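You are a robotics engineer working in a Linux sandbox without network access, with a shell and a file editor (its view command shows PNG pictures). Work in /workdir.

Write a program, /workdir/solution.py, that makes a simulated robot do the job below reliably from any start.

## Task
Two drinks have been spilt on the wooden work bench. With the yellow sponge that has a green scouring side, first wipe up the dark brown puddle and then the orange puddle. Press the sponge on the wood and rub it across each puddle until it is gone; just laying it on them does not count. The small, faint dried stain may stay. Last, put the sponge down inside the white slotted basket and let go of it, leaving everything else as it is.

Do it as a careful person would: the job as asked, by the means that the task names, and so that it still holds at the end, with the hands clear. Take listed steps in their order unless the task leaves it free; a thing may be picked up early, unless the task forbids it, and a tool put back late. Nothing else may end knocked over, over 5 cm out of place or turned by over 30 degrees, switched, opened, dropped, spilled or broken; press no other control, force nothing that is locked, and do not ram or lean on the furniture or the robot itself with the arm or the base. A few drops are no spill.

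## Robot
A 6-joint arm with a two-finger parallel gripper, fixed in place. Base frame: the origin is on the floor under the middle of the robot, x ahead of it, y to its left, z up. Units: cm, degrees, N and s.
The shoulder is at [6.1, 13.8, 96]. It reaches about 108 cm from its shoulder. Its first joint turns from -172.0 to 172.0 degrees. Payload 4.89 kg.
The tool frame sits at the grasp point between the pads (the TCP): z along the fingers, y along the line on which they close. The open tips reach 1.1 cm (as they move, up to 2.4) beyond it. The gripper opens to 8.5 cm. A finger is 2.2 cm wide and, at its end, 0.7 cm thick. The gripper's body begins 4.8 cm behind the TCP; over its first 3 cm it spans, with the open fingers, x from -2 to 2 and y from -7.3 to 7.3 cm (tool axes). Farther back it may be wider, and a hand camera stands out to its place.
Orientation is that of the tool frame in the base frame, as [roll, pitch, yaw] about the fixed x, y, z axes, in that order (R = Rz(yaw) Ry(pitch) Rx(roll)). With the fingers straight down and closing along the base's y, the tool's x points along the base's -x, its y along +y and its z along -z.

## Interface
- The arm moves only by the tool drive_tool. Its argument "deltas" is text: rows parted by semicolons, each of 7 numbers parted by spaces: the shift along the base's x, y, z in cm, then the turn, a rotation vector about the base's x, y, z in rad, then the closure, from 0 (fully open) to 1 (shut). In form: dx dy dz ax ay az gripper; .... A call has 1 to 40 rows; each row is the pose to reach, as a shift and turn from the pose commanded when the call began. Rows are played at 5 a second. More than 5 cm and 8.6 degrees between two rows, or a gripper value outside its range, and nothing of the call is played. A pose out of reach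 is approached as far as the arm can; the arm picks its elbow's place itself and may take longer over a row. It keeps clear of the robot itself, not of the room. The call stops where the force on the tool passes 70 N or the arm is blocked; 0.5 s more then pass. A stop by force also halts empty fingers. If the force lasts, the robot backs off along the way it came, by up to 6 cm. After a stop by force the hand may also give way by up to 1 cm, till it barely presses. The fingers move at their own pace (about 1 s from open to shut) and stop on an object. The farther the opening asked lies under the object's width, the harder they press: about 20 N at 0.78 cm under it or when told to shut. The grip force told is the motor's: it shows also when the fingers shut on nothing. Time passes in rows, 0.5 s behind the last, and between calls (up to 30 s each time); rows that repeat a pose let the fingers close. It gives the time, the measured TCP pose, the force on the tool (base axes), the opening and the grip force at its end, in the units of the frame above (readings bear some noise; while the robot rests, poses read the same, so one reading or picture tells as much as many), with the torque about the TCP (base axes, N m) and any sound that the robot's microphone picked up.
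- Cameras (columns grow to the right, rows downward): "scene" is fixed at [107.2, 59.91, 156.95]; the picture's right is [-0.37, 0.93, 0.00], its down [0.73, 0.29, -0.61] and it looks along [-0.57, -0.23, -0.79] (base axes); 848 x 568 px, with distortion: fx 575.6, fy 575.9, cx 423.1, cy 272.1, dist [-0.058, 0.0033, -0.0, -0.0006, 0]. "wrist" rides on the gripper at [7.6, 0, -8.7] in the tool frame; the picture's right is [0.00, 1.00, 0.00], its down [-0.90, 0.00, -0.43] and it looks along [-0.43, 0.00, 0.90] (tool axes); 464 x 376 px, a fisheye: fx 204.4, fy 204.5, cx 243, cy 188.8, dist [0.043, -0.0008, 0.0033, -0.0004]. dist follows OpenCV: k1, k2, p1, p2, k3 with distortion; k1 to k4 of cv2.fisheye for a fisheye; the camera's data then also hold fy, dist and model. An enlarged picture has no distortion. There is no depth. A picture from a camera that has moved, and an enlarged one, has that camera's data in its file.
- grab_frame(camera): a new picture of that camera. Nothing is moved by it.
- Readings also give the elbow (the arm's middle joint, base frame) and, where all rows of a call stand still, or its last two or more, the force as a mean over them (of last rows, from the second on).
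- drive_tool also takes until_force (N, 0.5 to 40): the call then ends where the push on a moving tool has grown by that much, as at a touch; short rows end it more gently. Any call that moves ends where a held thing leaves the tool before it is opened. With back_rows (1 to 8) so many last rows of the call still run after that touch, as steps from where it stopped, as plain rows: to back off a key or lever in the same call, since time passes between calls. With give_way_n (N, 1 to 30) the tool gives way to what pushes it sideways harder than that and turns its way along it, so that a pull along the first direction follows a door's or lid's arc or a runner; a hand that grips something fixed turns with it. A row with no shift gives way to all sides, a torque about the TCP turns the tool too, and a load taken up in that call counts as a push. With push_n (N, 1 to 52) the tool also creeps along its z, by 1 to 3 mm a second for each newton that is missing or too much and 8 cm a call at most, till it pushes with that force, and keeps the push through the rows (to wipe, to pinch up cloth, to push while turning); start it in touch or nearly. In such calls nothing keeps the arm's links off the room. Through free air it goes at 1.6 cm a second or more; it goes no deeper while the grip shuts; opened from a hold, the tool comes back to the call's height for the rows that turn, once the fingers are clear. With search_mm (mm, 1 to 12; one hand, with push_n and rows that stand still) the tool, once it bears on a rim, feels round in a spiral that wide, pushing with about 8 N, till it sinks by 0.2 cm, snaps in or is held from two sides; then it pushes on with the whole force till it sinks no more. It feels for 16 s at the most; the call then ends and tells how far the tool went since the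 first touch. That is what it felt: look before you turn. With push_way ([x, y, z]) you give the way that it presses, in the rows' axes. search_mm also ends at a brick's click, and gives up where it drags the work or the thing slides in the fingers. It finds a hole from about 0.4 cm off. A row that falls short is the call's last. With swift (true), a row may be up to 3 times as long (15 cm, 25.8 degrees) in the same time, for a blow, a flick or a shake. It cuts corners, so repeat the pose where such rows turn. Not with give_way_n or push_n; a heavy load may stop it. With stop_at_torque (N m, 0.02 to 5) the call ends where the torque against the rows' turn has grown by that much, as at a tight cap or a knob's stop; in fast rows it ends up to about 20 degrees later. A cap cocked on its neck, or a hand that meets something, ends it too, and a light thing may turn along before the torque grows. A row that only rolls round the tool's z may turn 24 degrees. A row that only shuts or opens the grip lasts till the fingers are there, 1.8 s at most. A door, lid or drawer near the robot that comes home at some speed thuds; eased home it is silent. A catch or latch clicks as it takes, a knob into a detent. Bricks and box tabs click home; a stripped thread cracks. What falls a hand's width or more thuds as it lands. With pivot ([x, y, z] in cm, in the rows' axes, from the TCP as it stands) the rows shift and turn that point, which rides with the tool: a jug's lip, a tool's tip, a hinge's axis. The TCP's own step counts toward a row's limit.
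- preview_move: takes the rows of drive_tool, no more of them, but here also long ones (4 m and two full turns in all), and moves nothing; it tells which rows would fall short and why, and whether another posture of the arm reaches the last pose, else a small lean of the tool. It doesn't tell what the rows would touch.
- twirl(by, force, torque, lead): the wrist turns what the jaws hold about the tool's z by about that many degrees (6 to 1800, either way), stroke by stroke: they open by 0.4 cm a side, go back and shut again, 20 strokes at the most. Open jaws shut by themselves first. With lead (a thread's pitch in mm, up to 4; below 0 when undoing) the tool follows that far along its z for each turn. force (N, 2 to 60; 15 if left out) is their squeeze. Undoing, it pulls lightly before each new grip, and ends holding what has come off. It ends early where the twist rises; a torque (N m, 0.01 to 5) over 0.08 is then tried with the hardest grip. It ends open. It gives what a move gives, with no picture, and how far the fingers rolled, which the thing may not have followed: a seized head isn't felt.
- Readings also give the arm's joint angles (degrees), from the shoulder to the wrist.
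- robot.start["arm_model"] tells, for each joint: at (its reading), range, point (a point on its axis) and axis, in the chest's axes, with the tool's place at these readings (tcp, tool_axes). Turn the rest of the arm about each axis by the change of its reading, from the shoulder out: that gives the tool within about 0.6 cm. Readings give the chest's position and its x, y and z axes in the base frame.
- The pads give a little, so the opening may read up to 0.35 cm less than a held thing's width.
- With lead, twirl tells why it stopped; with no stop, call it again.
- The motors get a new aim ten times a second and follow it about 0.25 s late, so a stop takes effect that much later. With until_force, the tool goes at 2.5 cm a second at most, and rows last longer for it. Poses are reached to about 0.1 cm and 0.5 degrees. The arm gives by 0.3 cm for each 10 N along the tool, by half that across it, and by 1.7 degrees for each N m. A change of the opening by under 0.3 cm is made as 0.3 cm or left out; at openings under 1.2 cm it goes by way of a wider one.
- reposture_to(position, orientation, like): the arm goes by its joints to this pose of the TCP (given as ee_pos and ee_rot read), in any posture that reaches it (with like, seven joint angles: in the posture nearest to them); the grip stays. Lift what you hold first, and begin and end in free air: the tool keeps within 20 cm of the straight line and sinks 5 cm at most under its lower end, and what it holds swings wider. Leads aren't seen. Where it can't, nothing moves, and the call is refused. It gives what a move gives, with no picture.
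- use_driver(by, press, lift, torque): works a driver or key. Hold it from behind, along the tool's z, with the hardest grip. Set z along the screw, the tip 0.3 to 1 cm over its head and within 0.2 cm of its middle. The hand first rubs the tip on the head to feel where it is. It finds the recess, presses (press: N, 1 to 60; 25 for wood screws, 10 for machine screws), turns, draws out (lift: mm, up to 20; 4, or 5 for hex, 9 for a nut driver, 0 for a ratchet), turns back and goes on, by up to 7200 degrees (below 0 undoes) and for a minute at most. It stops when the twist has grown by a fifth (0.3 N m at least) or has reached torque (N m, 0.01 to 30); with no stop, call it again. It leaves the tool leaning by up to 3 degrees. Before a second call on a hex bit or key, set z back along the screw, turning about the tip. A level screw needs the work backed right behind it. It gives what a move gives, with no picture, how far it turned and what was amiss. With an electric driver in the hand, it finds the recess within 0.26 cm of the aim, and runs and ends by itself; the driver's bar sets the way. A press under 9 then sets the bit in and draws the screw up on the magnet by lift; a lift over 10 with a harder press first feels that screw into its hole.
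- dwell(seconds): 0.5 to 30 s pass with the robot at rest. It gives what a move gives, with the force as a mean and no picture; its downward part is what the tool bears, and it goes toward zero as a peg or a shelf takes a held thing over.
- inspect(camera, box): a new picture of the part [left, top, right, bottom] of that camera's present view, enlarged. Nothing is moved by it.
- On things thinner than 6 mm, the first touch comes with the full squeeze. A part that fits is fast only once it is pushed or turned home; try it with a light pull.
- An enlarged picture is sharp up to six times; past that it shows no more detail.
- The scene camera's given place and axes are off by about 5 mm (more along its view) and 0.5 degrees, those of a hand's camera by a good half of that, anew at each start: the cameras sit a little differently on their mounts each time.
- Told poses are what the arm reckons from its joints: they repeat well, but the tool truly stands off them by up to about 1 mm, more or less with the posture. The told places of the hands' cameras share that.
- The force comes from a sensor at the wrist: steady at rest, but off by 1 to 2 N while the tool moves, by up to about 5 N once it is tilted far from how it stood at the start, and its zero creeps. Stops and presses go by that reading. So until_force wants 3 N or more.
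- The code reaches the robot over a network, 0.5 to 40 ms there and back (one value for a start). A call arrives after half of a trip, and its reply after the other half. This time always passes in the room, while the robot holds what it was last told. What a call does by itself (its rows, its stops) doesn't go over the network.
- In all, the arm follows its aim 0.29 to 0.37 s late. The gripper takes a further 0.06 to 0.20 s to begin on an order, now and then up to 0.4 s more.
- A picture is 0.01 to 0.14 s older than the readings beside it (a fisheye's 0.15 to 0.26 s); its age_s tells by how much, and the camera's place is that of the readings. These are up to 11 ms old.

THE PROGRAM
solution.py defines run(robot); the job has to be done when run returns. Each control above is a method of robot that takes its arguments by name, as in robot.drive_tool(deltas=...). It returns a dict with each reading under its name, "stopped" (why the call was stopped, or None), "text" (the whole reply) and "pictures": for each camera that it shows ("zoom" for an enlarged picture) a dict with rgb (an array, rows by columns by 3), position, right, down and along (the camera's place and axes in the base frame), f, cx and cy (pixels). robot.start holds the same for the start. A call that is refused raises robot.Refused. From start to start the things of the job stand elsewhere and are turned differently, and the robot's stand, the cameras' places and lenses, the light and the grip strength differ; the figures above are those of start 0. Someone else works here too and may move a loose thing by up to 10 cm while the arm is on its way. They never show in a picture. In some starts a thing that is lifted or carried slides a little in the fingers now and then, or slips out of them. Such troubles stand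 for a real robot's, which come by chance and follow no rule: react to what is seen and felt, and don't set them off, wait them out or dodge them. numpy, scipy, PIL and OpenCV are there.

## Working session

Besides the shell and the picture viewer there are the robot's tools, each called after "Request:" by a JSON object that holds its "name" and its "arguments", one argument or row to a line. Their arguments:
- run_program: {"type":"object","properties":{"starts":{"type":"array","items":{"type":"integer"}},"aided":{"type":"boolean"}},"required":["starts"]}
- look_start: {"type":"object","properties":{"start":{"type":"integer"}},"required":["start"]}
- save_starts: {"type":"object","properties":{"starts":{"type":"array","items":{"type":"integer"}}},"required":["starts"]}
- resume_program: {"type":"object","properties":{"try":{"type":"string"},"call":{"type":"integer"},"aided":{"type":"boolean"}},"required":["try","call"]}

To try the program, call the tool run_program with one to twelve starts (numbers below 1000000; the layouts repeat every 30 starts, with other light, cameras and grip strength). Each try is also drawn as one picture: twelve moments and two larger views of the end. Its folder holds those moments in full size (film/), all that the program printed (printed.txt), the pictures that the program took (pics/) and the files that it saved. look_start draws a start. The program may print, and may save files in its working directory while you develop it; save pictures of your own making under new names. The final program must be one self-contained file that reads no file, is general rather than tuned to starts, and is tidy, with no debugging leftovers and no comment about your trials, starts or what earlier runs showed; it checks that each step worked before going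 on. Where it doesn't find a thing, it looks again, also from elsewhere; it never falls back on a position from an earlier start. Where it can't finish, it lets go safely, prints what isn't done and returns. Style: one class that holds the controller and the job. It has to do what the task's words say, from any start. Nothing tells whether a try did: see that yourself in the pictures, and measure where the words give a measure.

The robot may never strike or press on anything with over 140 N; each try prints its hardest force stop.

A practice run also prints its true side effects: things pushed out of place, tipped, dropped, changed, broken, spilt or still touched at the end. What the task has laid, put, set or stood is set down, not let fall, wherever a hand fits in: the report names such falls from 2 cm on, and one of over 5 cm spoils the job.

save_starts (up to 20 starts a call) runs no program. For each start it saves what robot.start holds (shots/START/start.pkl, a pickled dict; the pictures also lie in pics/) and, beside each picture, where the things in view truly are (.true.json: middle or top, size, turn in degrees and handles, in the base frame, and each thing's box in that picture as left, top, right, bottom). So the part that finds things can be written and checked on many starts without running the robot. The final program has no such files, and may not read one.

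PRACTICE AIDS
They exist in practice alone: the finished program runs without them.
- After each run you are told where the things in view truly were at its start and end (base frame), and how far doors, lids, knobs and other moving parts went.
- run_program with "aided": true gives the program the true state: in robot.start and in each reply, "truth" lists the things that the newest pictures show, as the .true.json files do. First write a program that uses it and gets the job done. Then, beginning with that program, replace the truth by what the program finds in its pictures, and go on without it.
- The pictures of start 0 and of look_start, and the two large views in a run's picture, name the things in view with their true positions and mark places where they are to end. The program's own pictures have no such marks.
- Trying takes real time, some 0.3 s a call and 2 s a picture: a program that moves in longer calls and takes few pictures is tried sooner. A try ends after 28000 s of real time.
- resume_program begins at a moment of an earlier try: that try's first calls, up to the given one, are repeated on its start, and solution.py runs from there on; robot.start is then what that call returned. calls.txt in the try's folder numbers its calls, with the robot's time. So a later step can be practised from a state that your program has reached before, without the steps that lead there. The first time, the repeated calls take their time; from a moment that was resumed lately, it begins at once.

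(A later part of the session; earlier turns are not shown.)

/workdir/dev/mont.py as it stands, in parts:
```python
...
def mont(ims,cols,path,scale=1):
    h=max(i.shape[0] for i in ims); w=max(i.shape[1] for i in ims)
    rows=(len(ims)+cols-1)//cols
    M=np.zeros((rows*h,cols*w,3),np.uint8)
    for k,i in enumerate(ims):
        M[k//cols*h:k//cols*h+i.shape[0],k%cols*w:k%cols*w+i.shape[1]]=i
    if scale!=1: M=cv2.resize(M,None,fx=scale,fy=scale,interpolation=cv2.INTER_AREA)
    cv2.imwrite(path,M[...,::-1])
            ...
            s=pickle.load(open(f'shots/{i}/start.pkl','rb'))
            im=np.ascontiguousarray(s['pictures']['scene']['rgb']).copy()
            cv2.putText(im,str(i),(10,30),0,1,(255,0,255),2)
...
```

View /workdir/dev/m0.png

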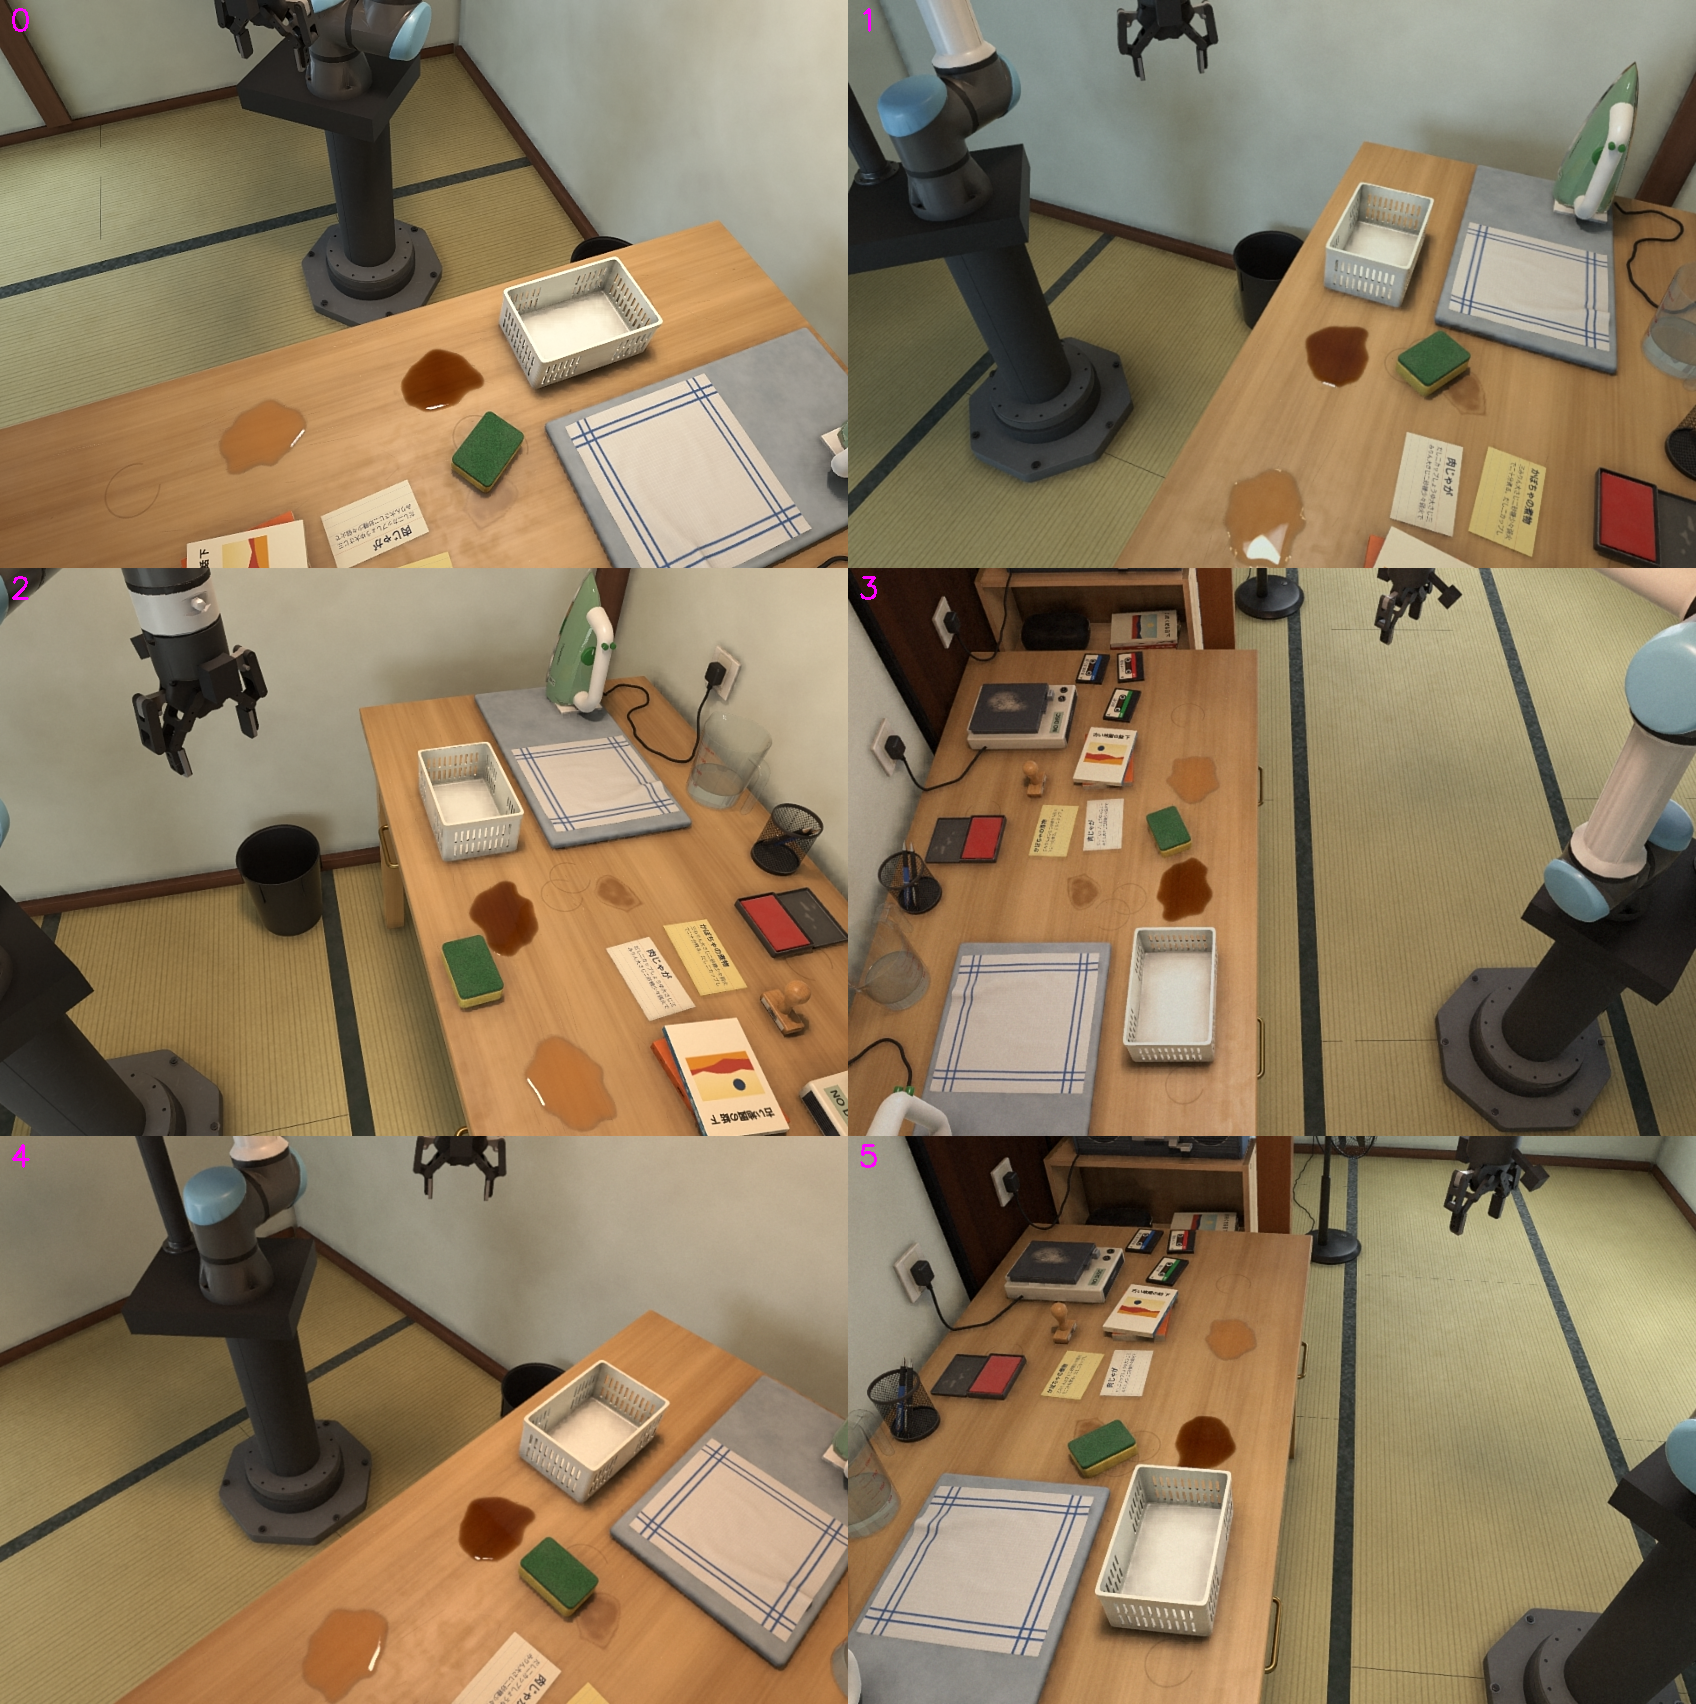

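View /workdir/dev/m1.png

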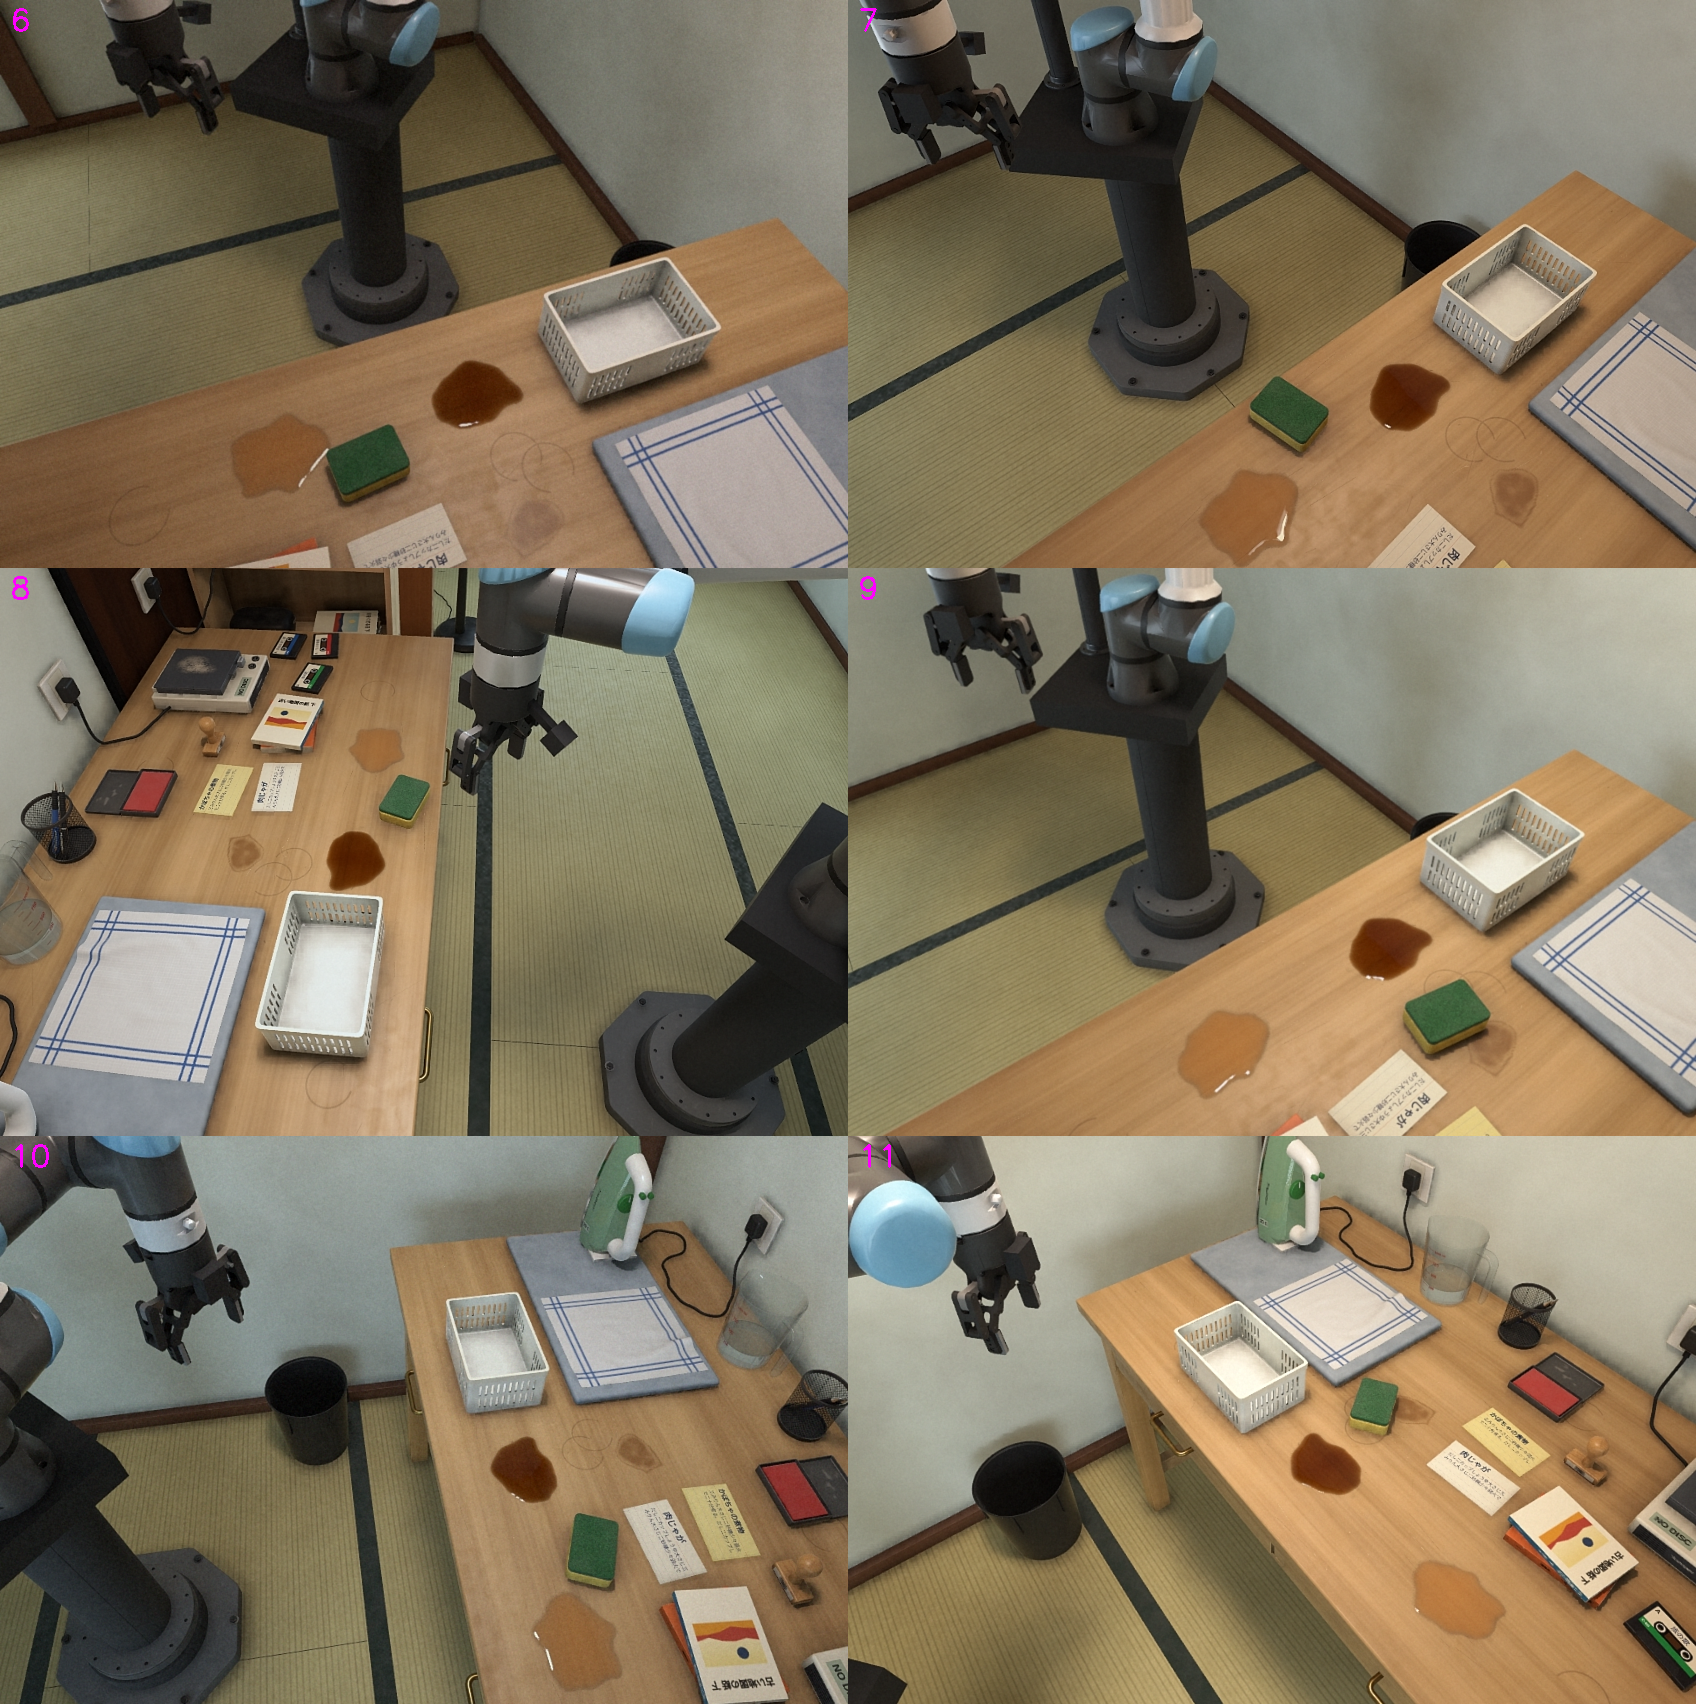

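View /workdir/dev/m2.png

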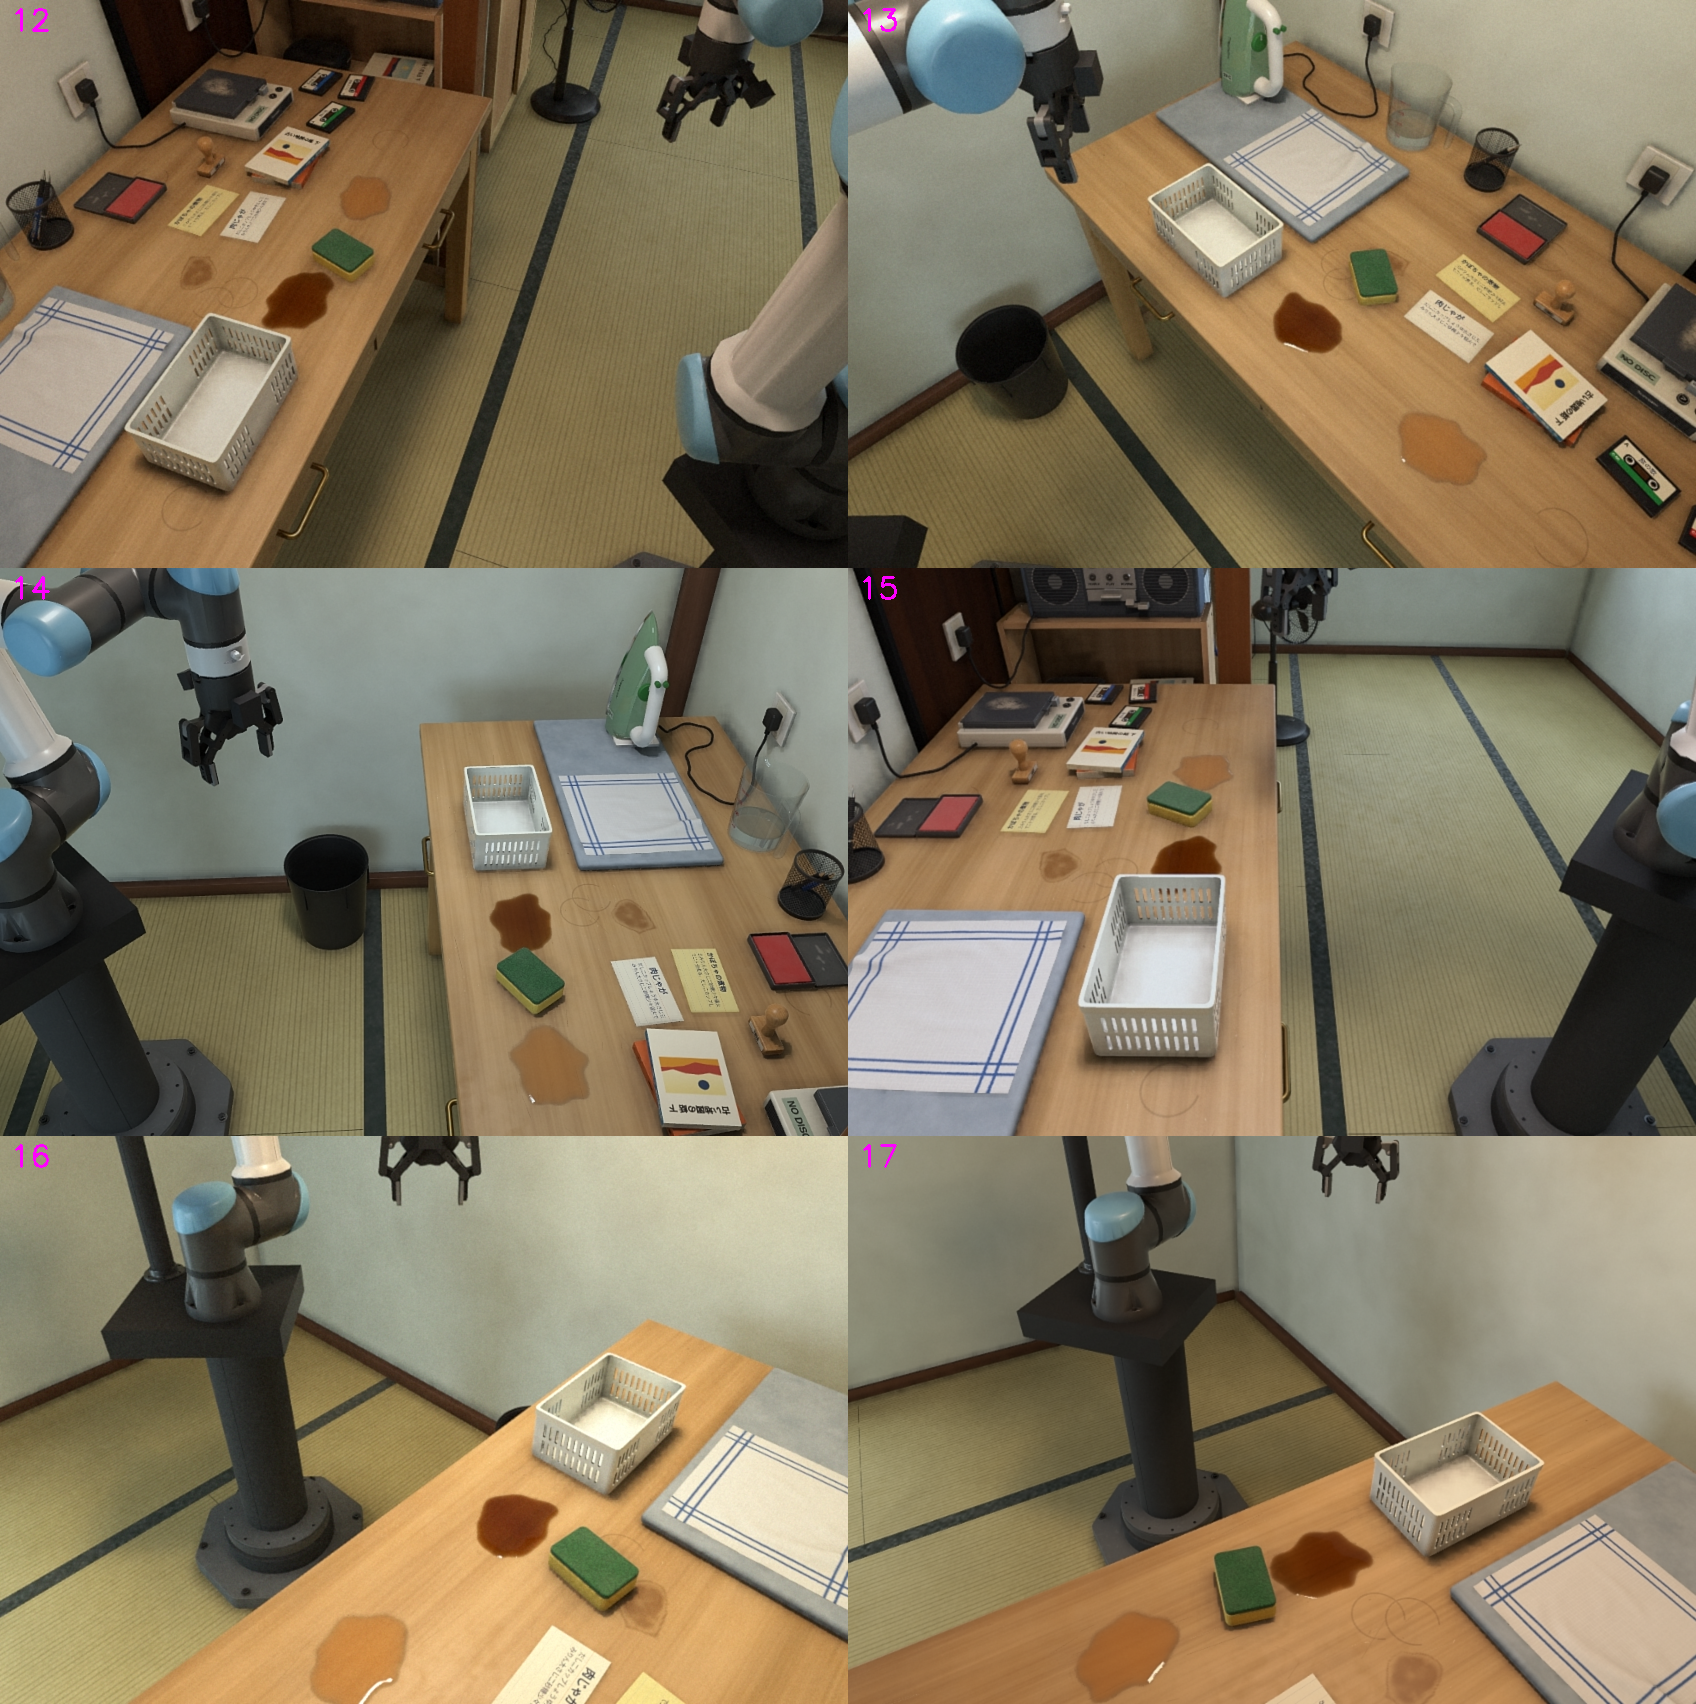

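View /workdir/dev/m3.png

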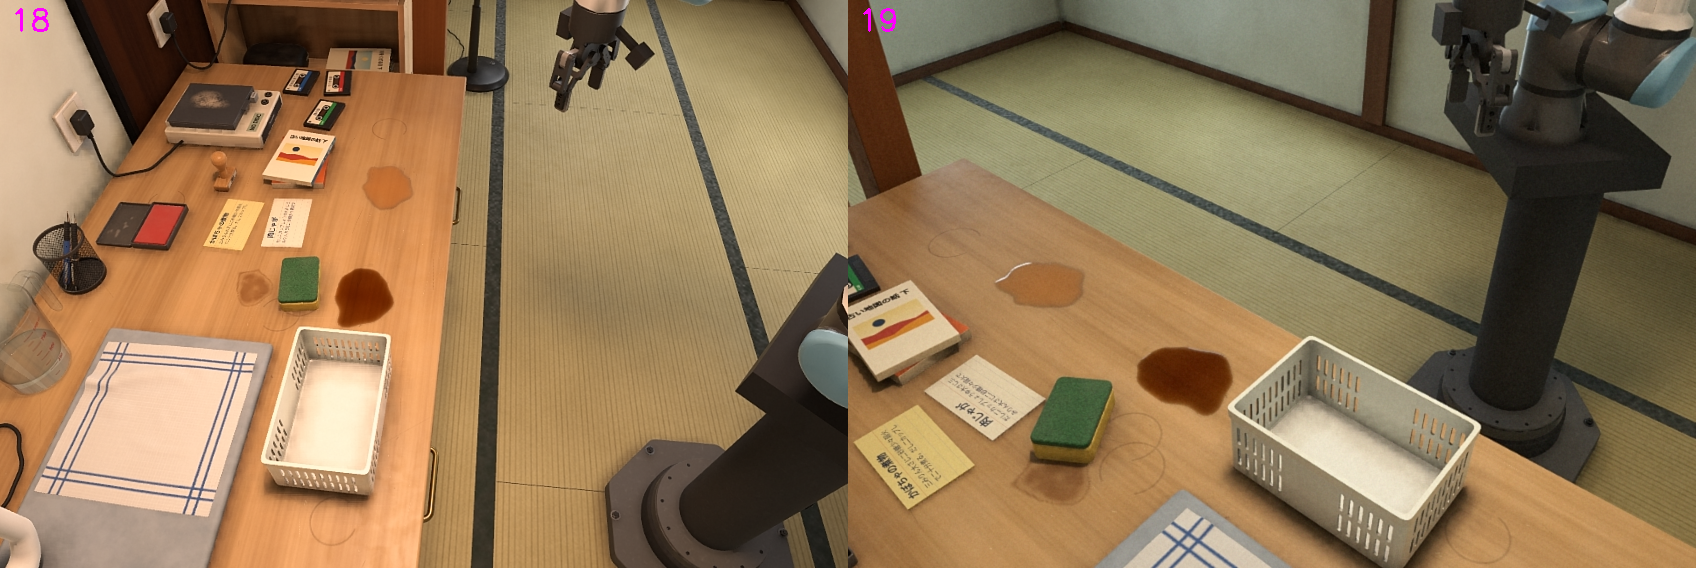

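```bash
cd /workdir; cat > dev/geo.py <<'E'
import numpy as np,cv2,pickle,json
def project(p,P):
    d=np.asarray(P,float)-p['position']
    x=d@p['right'];y=d@p['down'];z=d@p['along']
    k=np.zeros(5); dd=p.get('dist',[]); k[:len(dd)]=dd
    if p.get('model')=='fisheye':
        r=np.hypot(x,y)+1e-9; t=np.arctan2(r,z); t2=t*t
        s=t*(1+t2*(k[0]+t2*(k[1]+t2*(k[2]+t2*k[3]))))/r
        a,b=x*s,y*s; ok=t<1.15
    else:
        ok=z>1; z=np.maximum(z,1); x=x/z;y=y/z;r2=x*x+y*y
        g=1+r2*(k[0]+r2*(k[1]+r2*k[4])); ok&=r2<1.5
        a=x*g+2*k[2]*x*y+k[3]*(r2+2*x*x); b=y*g+k[2]*(r2+2*y*y)+2*k[3]*x*y
    u=a*p['f']+p['cx'];v=b*p.get('fy',p['f'])+p['cy']
    return np.where(ok,u,-1e3),np.where(ok,v,-1e3)
def top(p,c,half,res,z,ang=0):
    n=int(2*half[0]/res),int(2*half[1]/res)
    a,b=np.meshgrid((np.arange(n[0])+.5)*res-half[0],-(np.arange(n[1])+.5)*res+half[1])
    ca,sa=np.cos(np.radians(ang)),np.sin(np.radians(ang))
    P=np.stack([c[0]+ca*a-sa*b,c[1]+sa*a+ca*b,np.full_like(a,z)],-1)
    u,v=project(p,P)
    return cv2.remap(np.ascontiguousarray(p['rgb']),u.astype('f4'),v.astype('f4'),cv2.INTER_CUBIC)
def load(i):
    s=pickle.load(open(f'/workdir/shots/{i}/start.pkl','rb'))
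    t={}
    for c in('scene','wrist'):
        for x in json.load(open(f'/workdir/shots/{i}/pics/000_{c}.true.json'))['things']: t[x['name']]=x
    return s,t
E
cat > dev/t1.py <<'E'
import sys; sys.path.insert(0,'dev')
from geo import *; from mont import mont
ims=[]
for i in range(20):
    s,t=load(i)
    print(i,s['ee_pos'],s['ee_rot'],s['joint angles'],s['pictures']['scene']['position'],s['pictures']['scene']['f'],s['pictures']['wrist']['f'],s['pictures']['wrist']['rgb'].shape, list(t))
    b=t.get('white basket')
    if b: c=np.array(b['top'][:2]); ang=b['yaw']
    elif 'slotted basket' in t: c=np.array(t['slotted basket']['centre'][:2]); ang=t['slotted basket']['yaw']+3
    else: c=np.array([48,68.]); ang=-43
    c=c+25*np.array([np.cos(np.radians(ang)),np.sin(np.radians(ang))])+5*np.array([-np.sin(np.radians(ang)),np.cos(np.radians(ang))])
    im=top(s['pictures']['scene'],c,(42,22),.2,76,ang)
    cv2.putText(im,str(i),(10,30),0,1,(255,0,255),2)
    ims.append(im)
mont(ims,4,'dev/top.png')
mont([load(i)[0]['pictures']['wrist']['rgb'] for i in range(20)],5,'dev/wr.png',0.8)
E
python3 dev/t1.py
```

```text
0 [45.61, 13.16, 112.1] [-180.0, 0.0, 180.0] [-0.4, -13.2, 0.0, 104.8, 91.6, 90.0, -0.4] [107.2   59.91 156.95] 575.6 204.4 (376, 464, 3) ['sponge', 'white basket']
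1 [25.62, 43.59, 108.6] [-180.0, 0.0, -180.0] [49.5, -3.9, 0.0, 102.1, 98.2, 90.0, 49.5] [113.34  33.96 145.71] 584.2 204.4 (376, 464, 3) ['sponge']
2 [31.14, 35.78, 112.22] [-180.0, 0.0, 179.9] [37.1, -10.2, 0.0, 102.3, 92.0, 90.0, 37.1] [ 83.37   7.44 152.49] 604.8 204.4 (376, 464, 3) ['sponge', 'white basket']
3 [60.29, -0.73, 111.83] [-180.0, 0.0, -180.0] [-15.1, 4.7, 0.0, 88.7, 93.4, 90.0, -15.1] [  9.66  96.09 195.57] 723.8 204.4 (376, 464, 3) ['sponge', 'white basket']
4 [15.37, 45.35, 106.73] [180.0, 0.0, 180.0] [61.5, -5.6, 0.0, 106.5, 100.8, 90.0, 61.5] [108.    44.4  154.15] 597.0 204.4 (376, 464, 3) ['sponge', 'white basket']
5 [55.08, 10.34, 104.86] [180.0, 0.0, -180.0] [-3.6, 0.4, 0.0, 103.6, 104.0, 90.0, -3.6] [ -0.5   90.68 154.18] 628.2 204.4 (376, 464, 3) ['sponge', 'white basket']
6 [55.56, 7.23, 107.98] [-179.9, 0.0, 180.0] [-7.2, -0.6, 0.0, 99.8, 99.3, 90.1, -7.2] [103.19  63.06 157.56] 641.8 204.4 (376, 464, 3) ['sponge', 'white basket']
7 [56.08, 1.06, 111.13] [-179.9, 0.1, -179.9] [-14.3, -1.1, 0.0, 95.8, 94.7, 90.1, -14.3] [112.01  43.32 159.06] 658.1 204.4 (376, 464, 3) ['sponge', 'white basket']
8 [51.28, 34.88, 103.57] [180.0, -0.1, 180.0] [24.1, 10.4, 0.0, 94.4, 104.8, 90.0, 24.1] [ 20.69  78.7  155.58] 568.5 204.4 (376, 464, 3) ['sponge', 'white basket', 'slotted basket']
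9 [53.93, 2.07, 108.77] [-180.0, 0.0, -180.0] [-13.8, -3.8, 0.0, 101.7, 98.0, 90.0, -13.7] [121.19  56.45 153.37] 663.7 204.4 (376, 464, 3) ['sponge', 'white basket']
10 [34.95, 25.65, 105.68] [180.0, 0.0, -179.9] [21.2, -16.8, 0.0, 116.8, 100.0, 89.9, 21.2] [ 89.58  -5.95 158.4 ] 605.7 204.4 (376, 464, 3) ['sponge', 'white basket']
11 [24.26, 50.28, 104.61] [180.0, 0.0, -180.0] [55.6, 5.1, 0.0, 99.0, 104.0, 90.0, 55.5] [ 67.53  -1.21 154.07] 600.1 204.4 (376, 464, 3) ['sponge', 'white basket', 'slotted basket']
12 [50.02, -10.79, 103.94] [180.0, 0.1, -180.0] [-31.0, -6.2, 0.0, 111.2, 105.1, 89.9, -31.0] [ -5.86  60.3  159.44] 664.1 204.4 (376, 464, 3) ['sponge', 'white basket']
13 [41.95, 46.3, 111.67] [180.0, 0.0, -179.9] [38.9, 10.7, 0.0, 82.0, 92.8, 90.0, 38.9] [ 62.99  -9.06 157.09] 584.4 204.4 (376, 464, 3) ['sponge', 'white basket', 'slotted basket']
14 [34.78, 26.54, 111.67] [-179.9, 0.0, 179.9] [22.7, -16.9, 0.0, 108.1, 91.1, 90.1, 22.8] [110.43 -19.07 171.59] 746.4 204.4 (376, 464, 3) ['sponge']
15 [59.57, 24.22, 108.25] [180.0, 0.1, -180.0] [11.2, 11.3, 0.0, 86.4, 97.8, 90.0, 11.2] [  5.74  95.09 135.25] 613.8 204.4 (376, 464, 3) ['sponge', 'white basket']
16 [27.26, 41.19, 108.73] [-180.0, 0.0, 180.0] [45.9, -6.0, 0.0, 103.8, 97.8, 90.0, 45.9] [120.7   39.63 141.48] 638.2 204.4 (376, 464, 3) ['sponge', 'slotted basket']
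17 [1.07, 46.55, 108.45] [-180.0, 0.0, 180.0] [79.4, -5.4, 0.0, 103.7, 98.4, 90.0, 79.4] [107.33  68.18 145.12] 615.6 204.4 (376, 464, 3) ['sponge', 'white basket']
18 [61.11, 4.51, 102.84] [180.0, 0.0, -180.0] [-9.3, 8.2, 0.0, 98.2, 106.3, 90.0, -9.3] [ 21.52  78.2  155.4 ] 571.7 204.4 (376, 464, 3) ['sponge', 'white basket']
19 [37.1, 37.69, 102.6] [-180.0, 0.0, 180.0] [34.6, -0.6, 0.0, 107.9, 107.3, 90.0, 34.6] [ 71.42 113.79 139.19] 746.4 204.4 (376, 464, 3) ['sponge', 'white basket', 'slotted basket']
```

View /workdir/dev/top.png

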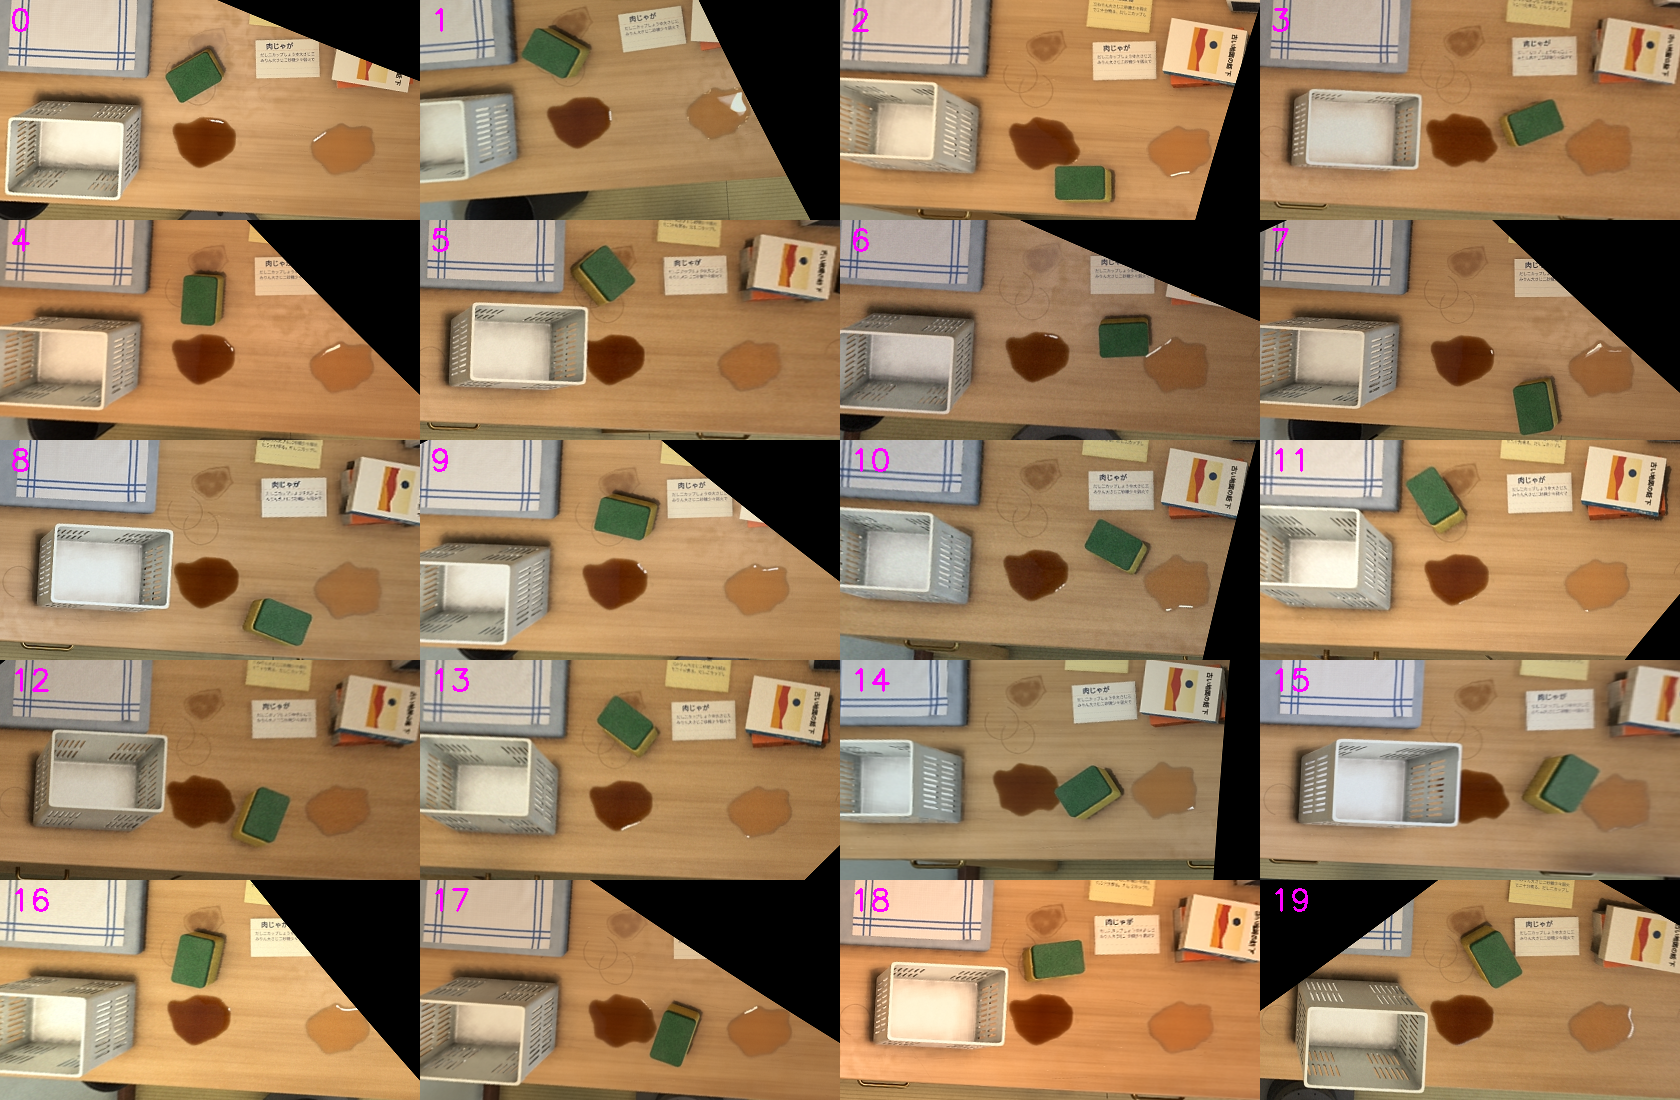

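View /workdir/dev/wr.png

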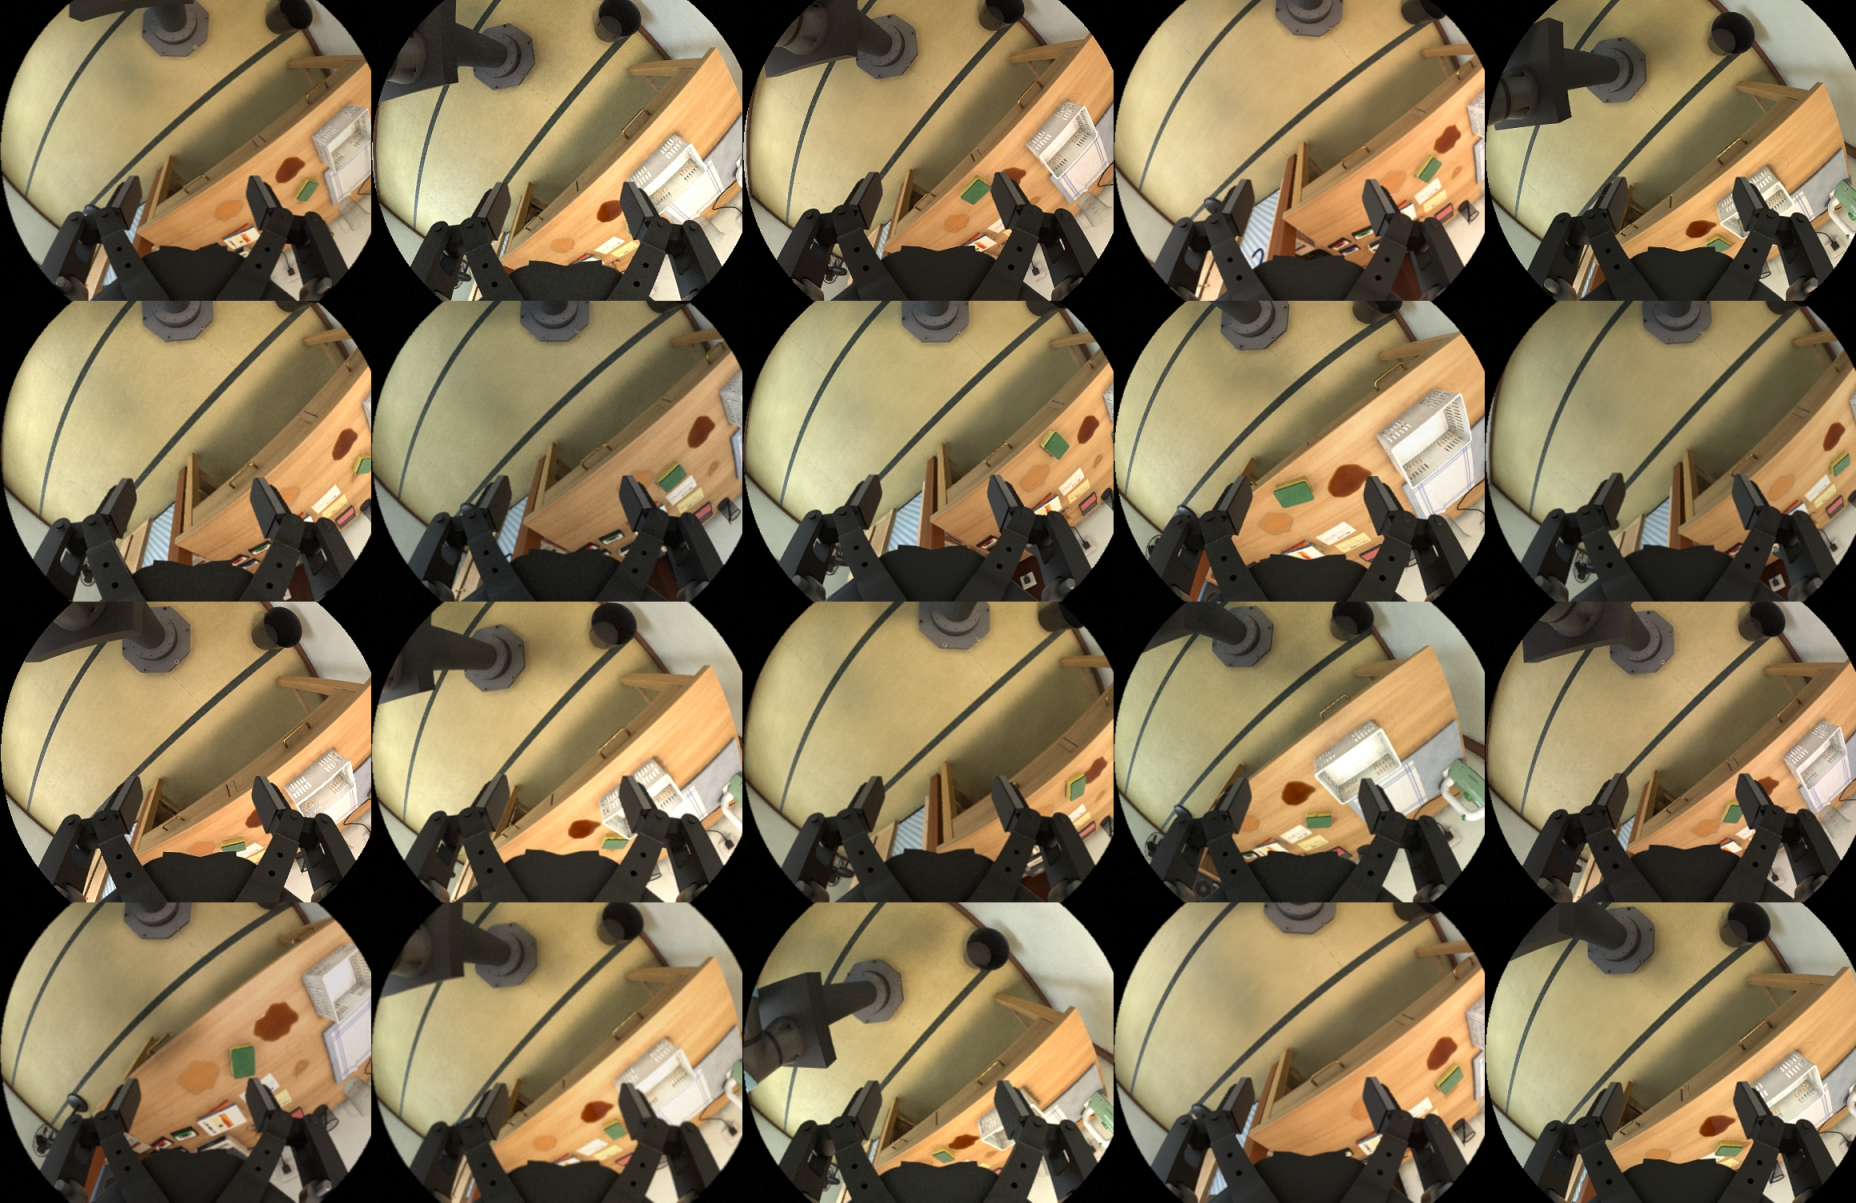

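```bash
cd /workdir; cat > dev/t2.py <<'E'
import sys; sys.path.insert(0,'dev')
from geo import *
np.set_printoptions(precision=1,suppress=True)
for i in range(20):
    s,t=load(i)
    m=s['arm_model']; c=np.array(s['chest position'])
    j=c+m['point'][0]
    sp=np.array(t['sponge']['centre']); co=np.array(t['sponge']['corners'])[:,:2]
    e=[co[1]-co[0],co[2]-co[1]]; L=max(e,key=np.linalg.norm)
    ya=np.degrees(np.arctan2(L[1],L[0])); az=np.degrees(np.arctan2(*(sp-j)[1::-1]))
    b=t.get('white basket')
    out=''
    if b:
        a=np.radians(b['yaw']); u=np.array([np.cos(a),np.sin(a)]); bc=np.array(b['top'][:2])
        out='basket %.1f brown %.1f orange %.1f'%tuple(np.linalg.norm(bc+k*u-j[:2]) for k in(0,24,51.5))
    print(i,c,j,np.array(s['chest axes'][0]),'sponge r %.1f'%np.linalg.norm((sp-j)[:2]),'rel yaw %.0f'%((ya-az+90)%180-90),[round(float(np.linalg.norm(x)),1) for x in e],out)
print(m)
E
python3 dev/t2.py
```

```text
0 [ 0. -0. 96.] [ 6. -0. 96.] [1. 0. 0.] sponge r 90.8 rel yaw -56 [9.0, 5.9] basket 79.4 brown 78.6 orange 86.2
1 [ 0.  0. 96.] [ 6.  0. 96.] [1. 0. 0.] sponge r 95.2 rel yaw 59 [6.0, 8.9] 
2 [-0. -0. 96.] [ 6. -0. 96.] [1. 0. 0.] sponge r 72.7 rel yaw -78 [9.0, 6.0] basket 83.2 brown 81.4 orange 87.7
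3 [-0.  0. 96.] [ 6.  0. 96.] [1. 0. 0.] sponge r 86.0 rel yaw -56 [8.9, 6.0] basket 83.6 brown 82.0 orange 88.6
4 [ 0.  0. 96.] [ 6.  0. 96.] [ 1. -0.  0.] sponge r 87.3 rel yaw -0 [6.0, 9.0] basket 78.3 brown 76.2 orange 82.8
5 [ 0. -0. 96.] [ 6. -0. 96.] [1. 0. 0.] sponge r 97.9 rel yaw 42 [6.0, 8.9] basket 84.3 brown 83.1 orange 90.0
6 [ 0. -0. 96.] [ 6.  0. 96.] [1. 0. 0.] sponge r 81.8 rel yaw -71 [9.0, 5.9] basket 77.6 brown 75.7 orange 82.6
7 [ 0. -0. 96.] [ 6. -0. 96.] [1. 0. 0.] sponge r 72.5 rel yaw 26 [6.1, 8.9] basket 82.2 brown 79.9 orange 85.9
8 [-0. -0. 96.] [ 6. -0. 96.] [ 1. -0.  0.] sponge r 73.2 rel yaw 86 [5.9, 9.0] basket 80.0 brown 79.7 orange 87.9
9 [ 0. -0. 96.] [ 6.  0. 96.] [1. 0. 0.] sponge r 93.0 rel yaw 82 [6.0, 9.0] basket 81.7 brown 80.3 orange 87.2
10 [ 0.  0. 96.] [ 6.  0. 96.] [1. 0. 0.] sponge r 90.7 rel yaw 81 [6.0, 9.0] basket 82.8 brown 83.4 orange 92.1
11 [-0. -0. 96.] [ 6. -0. 96.] [1. 0. 0.] sponge r 95.5 rel yaw 35 [6.0, 8.9] basket 83.2 brown 82.6 orange 90.1
12 [-0. -0. 96.] [ 6. -0. 96.] [ 1. -0.  0.] sponge r 76.9 rel yaw -4 [9.0, 6.0] basket 78.9 brown 79.6 orange 88.8
13 [-0.  0. 96.] [ 6.  0. 96.] [1. 0. 0.] sponge r 92.4 rel yaw 61 [5.9, 8.9] basket 78.8 brown 79.0 orange 87.7
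14 [ 0. -0. 96.] [ 6. -0. 96.] [1. 0. 0.] sponge r 82.1 rel yaw -45 [9.0, 6.0] 
15 [-0. -0. 96.] [ 6.  0. 96.] [1. 0. 0.] sponge r 77.2 rel yaw -18 [9.0, 6.0] basket 77.2 brown 74.7 orange 81.1
16 [ 0. -0. 96.] [ 6.  0. 96.] [ 1. -0.  0.] sponge r 88.9 rel yaw -7 [8.9, 6.0] 
17 [ 0.  0. 96.] [ 6.  0. 96.] [1. 0. 0.] sponge r 75.4 rel yaw -7 [9.0, 6.0] basket 79.4 brown 76.9 orange 83.0
18 [-0. -0. 96.] [ 6. -0. 96.] [1. 0. 0.] sponge r 89.4 rel yaw -76 [9.0, 6.0] basket 79.6 brown 79.8 orange 88.3
19 [-0.  0. 96.] [ 6.  0. 96.] [1. 0. 0.] sponge r 96.9 rel yaw 40 [6.0, 9.0] basket 83.7 brown 84.3 orange 92.9
{'at': [34.57, -0.56, 0.0, 107.91, 107.33, 90.01, 34.58], 'range': [[-170.0, 170.0], [-95.0, 112.0], [0.0, 0.0], [2.0, 164.0], [-66.0, 273.0], [-170.0, 170.0], [-175.0, 175.0]], 'point': [[6.0, 0.0, 0.0], [-1.83, 11.36, 0.0], [-1.83, 11.36, 0.0], [5.26, 0.34, 42.5], [36.07, 21.57, 30.81], [28.87, 32.03, 30.81], [37.1, 37.7, 20.8]], 'axis': [[0.0, 0.0, 1.0], [-0.5673, 0.8235, 0.0], [0.0, 0.0, 0.0], [-0.5673, 0.8235, 0.0], [0.5673, -0.8235, 0.0], [-0.8235, -0.5673, 0.0004], [-0.0003, -0.0003, -1.0]], 'slides': [False, False, False, False, False, False, False], 'tcp': [37.09, 37.69, 6.6], 'tool_axes': [[-1.0, 0.0002, 0.0003], [0.0002, 1.0, -0.0003], [-0.0003, -0.0003, -1.0]]}
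```

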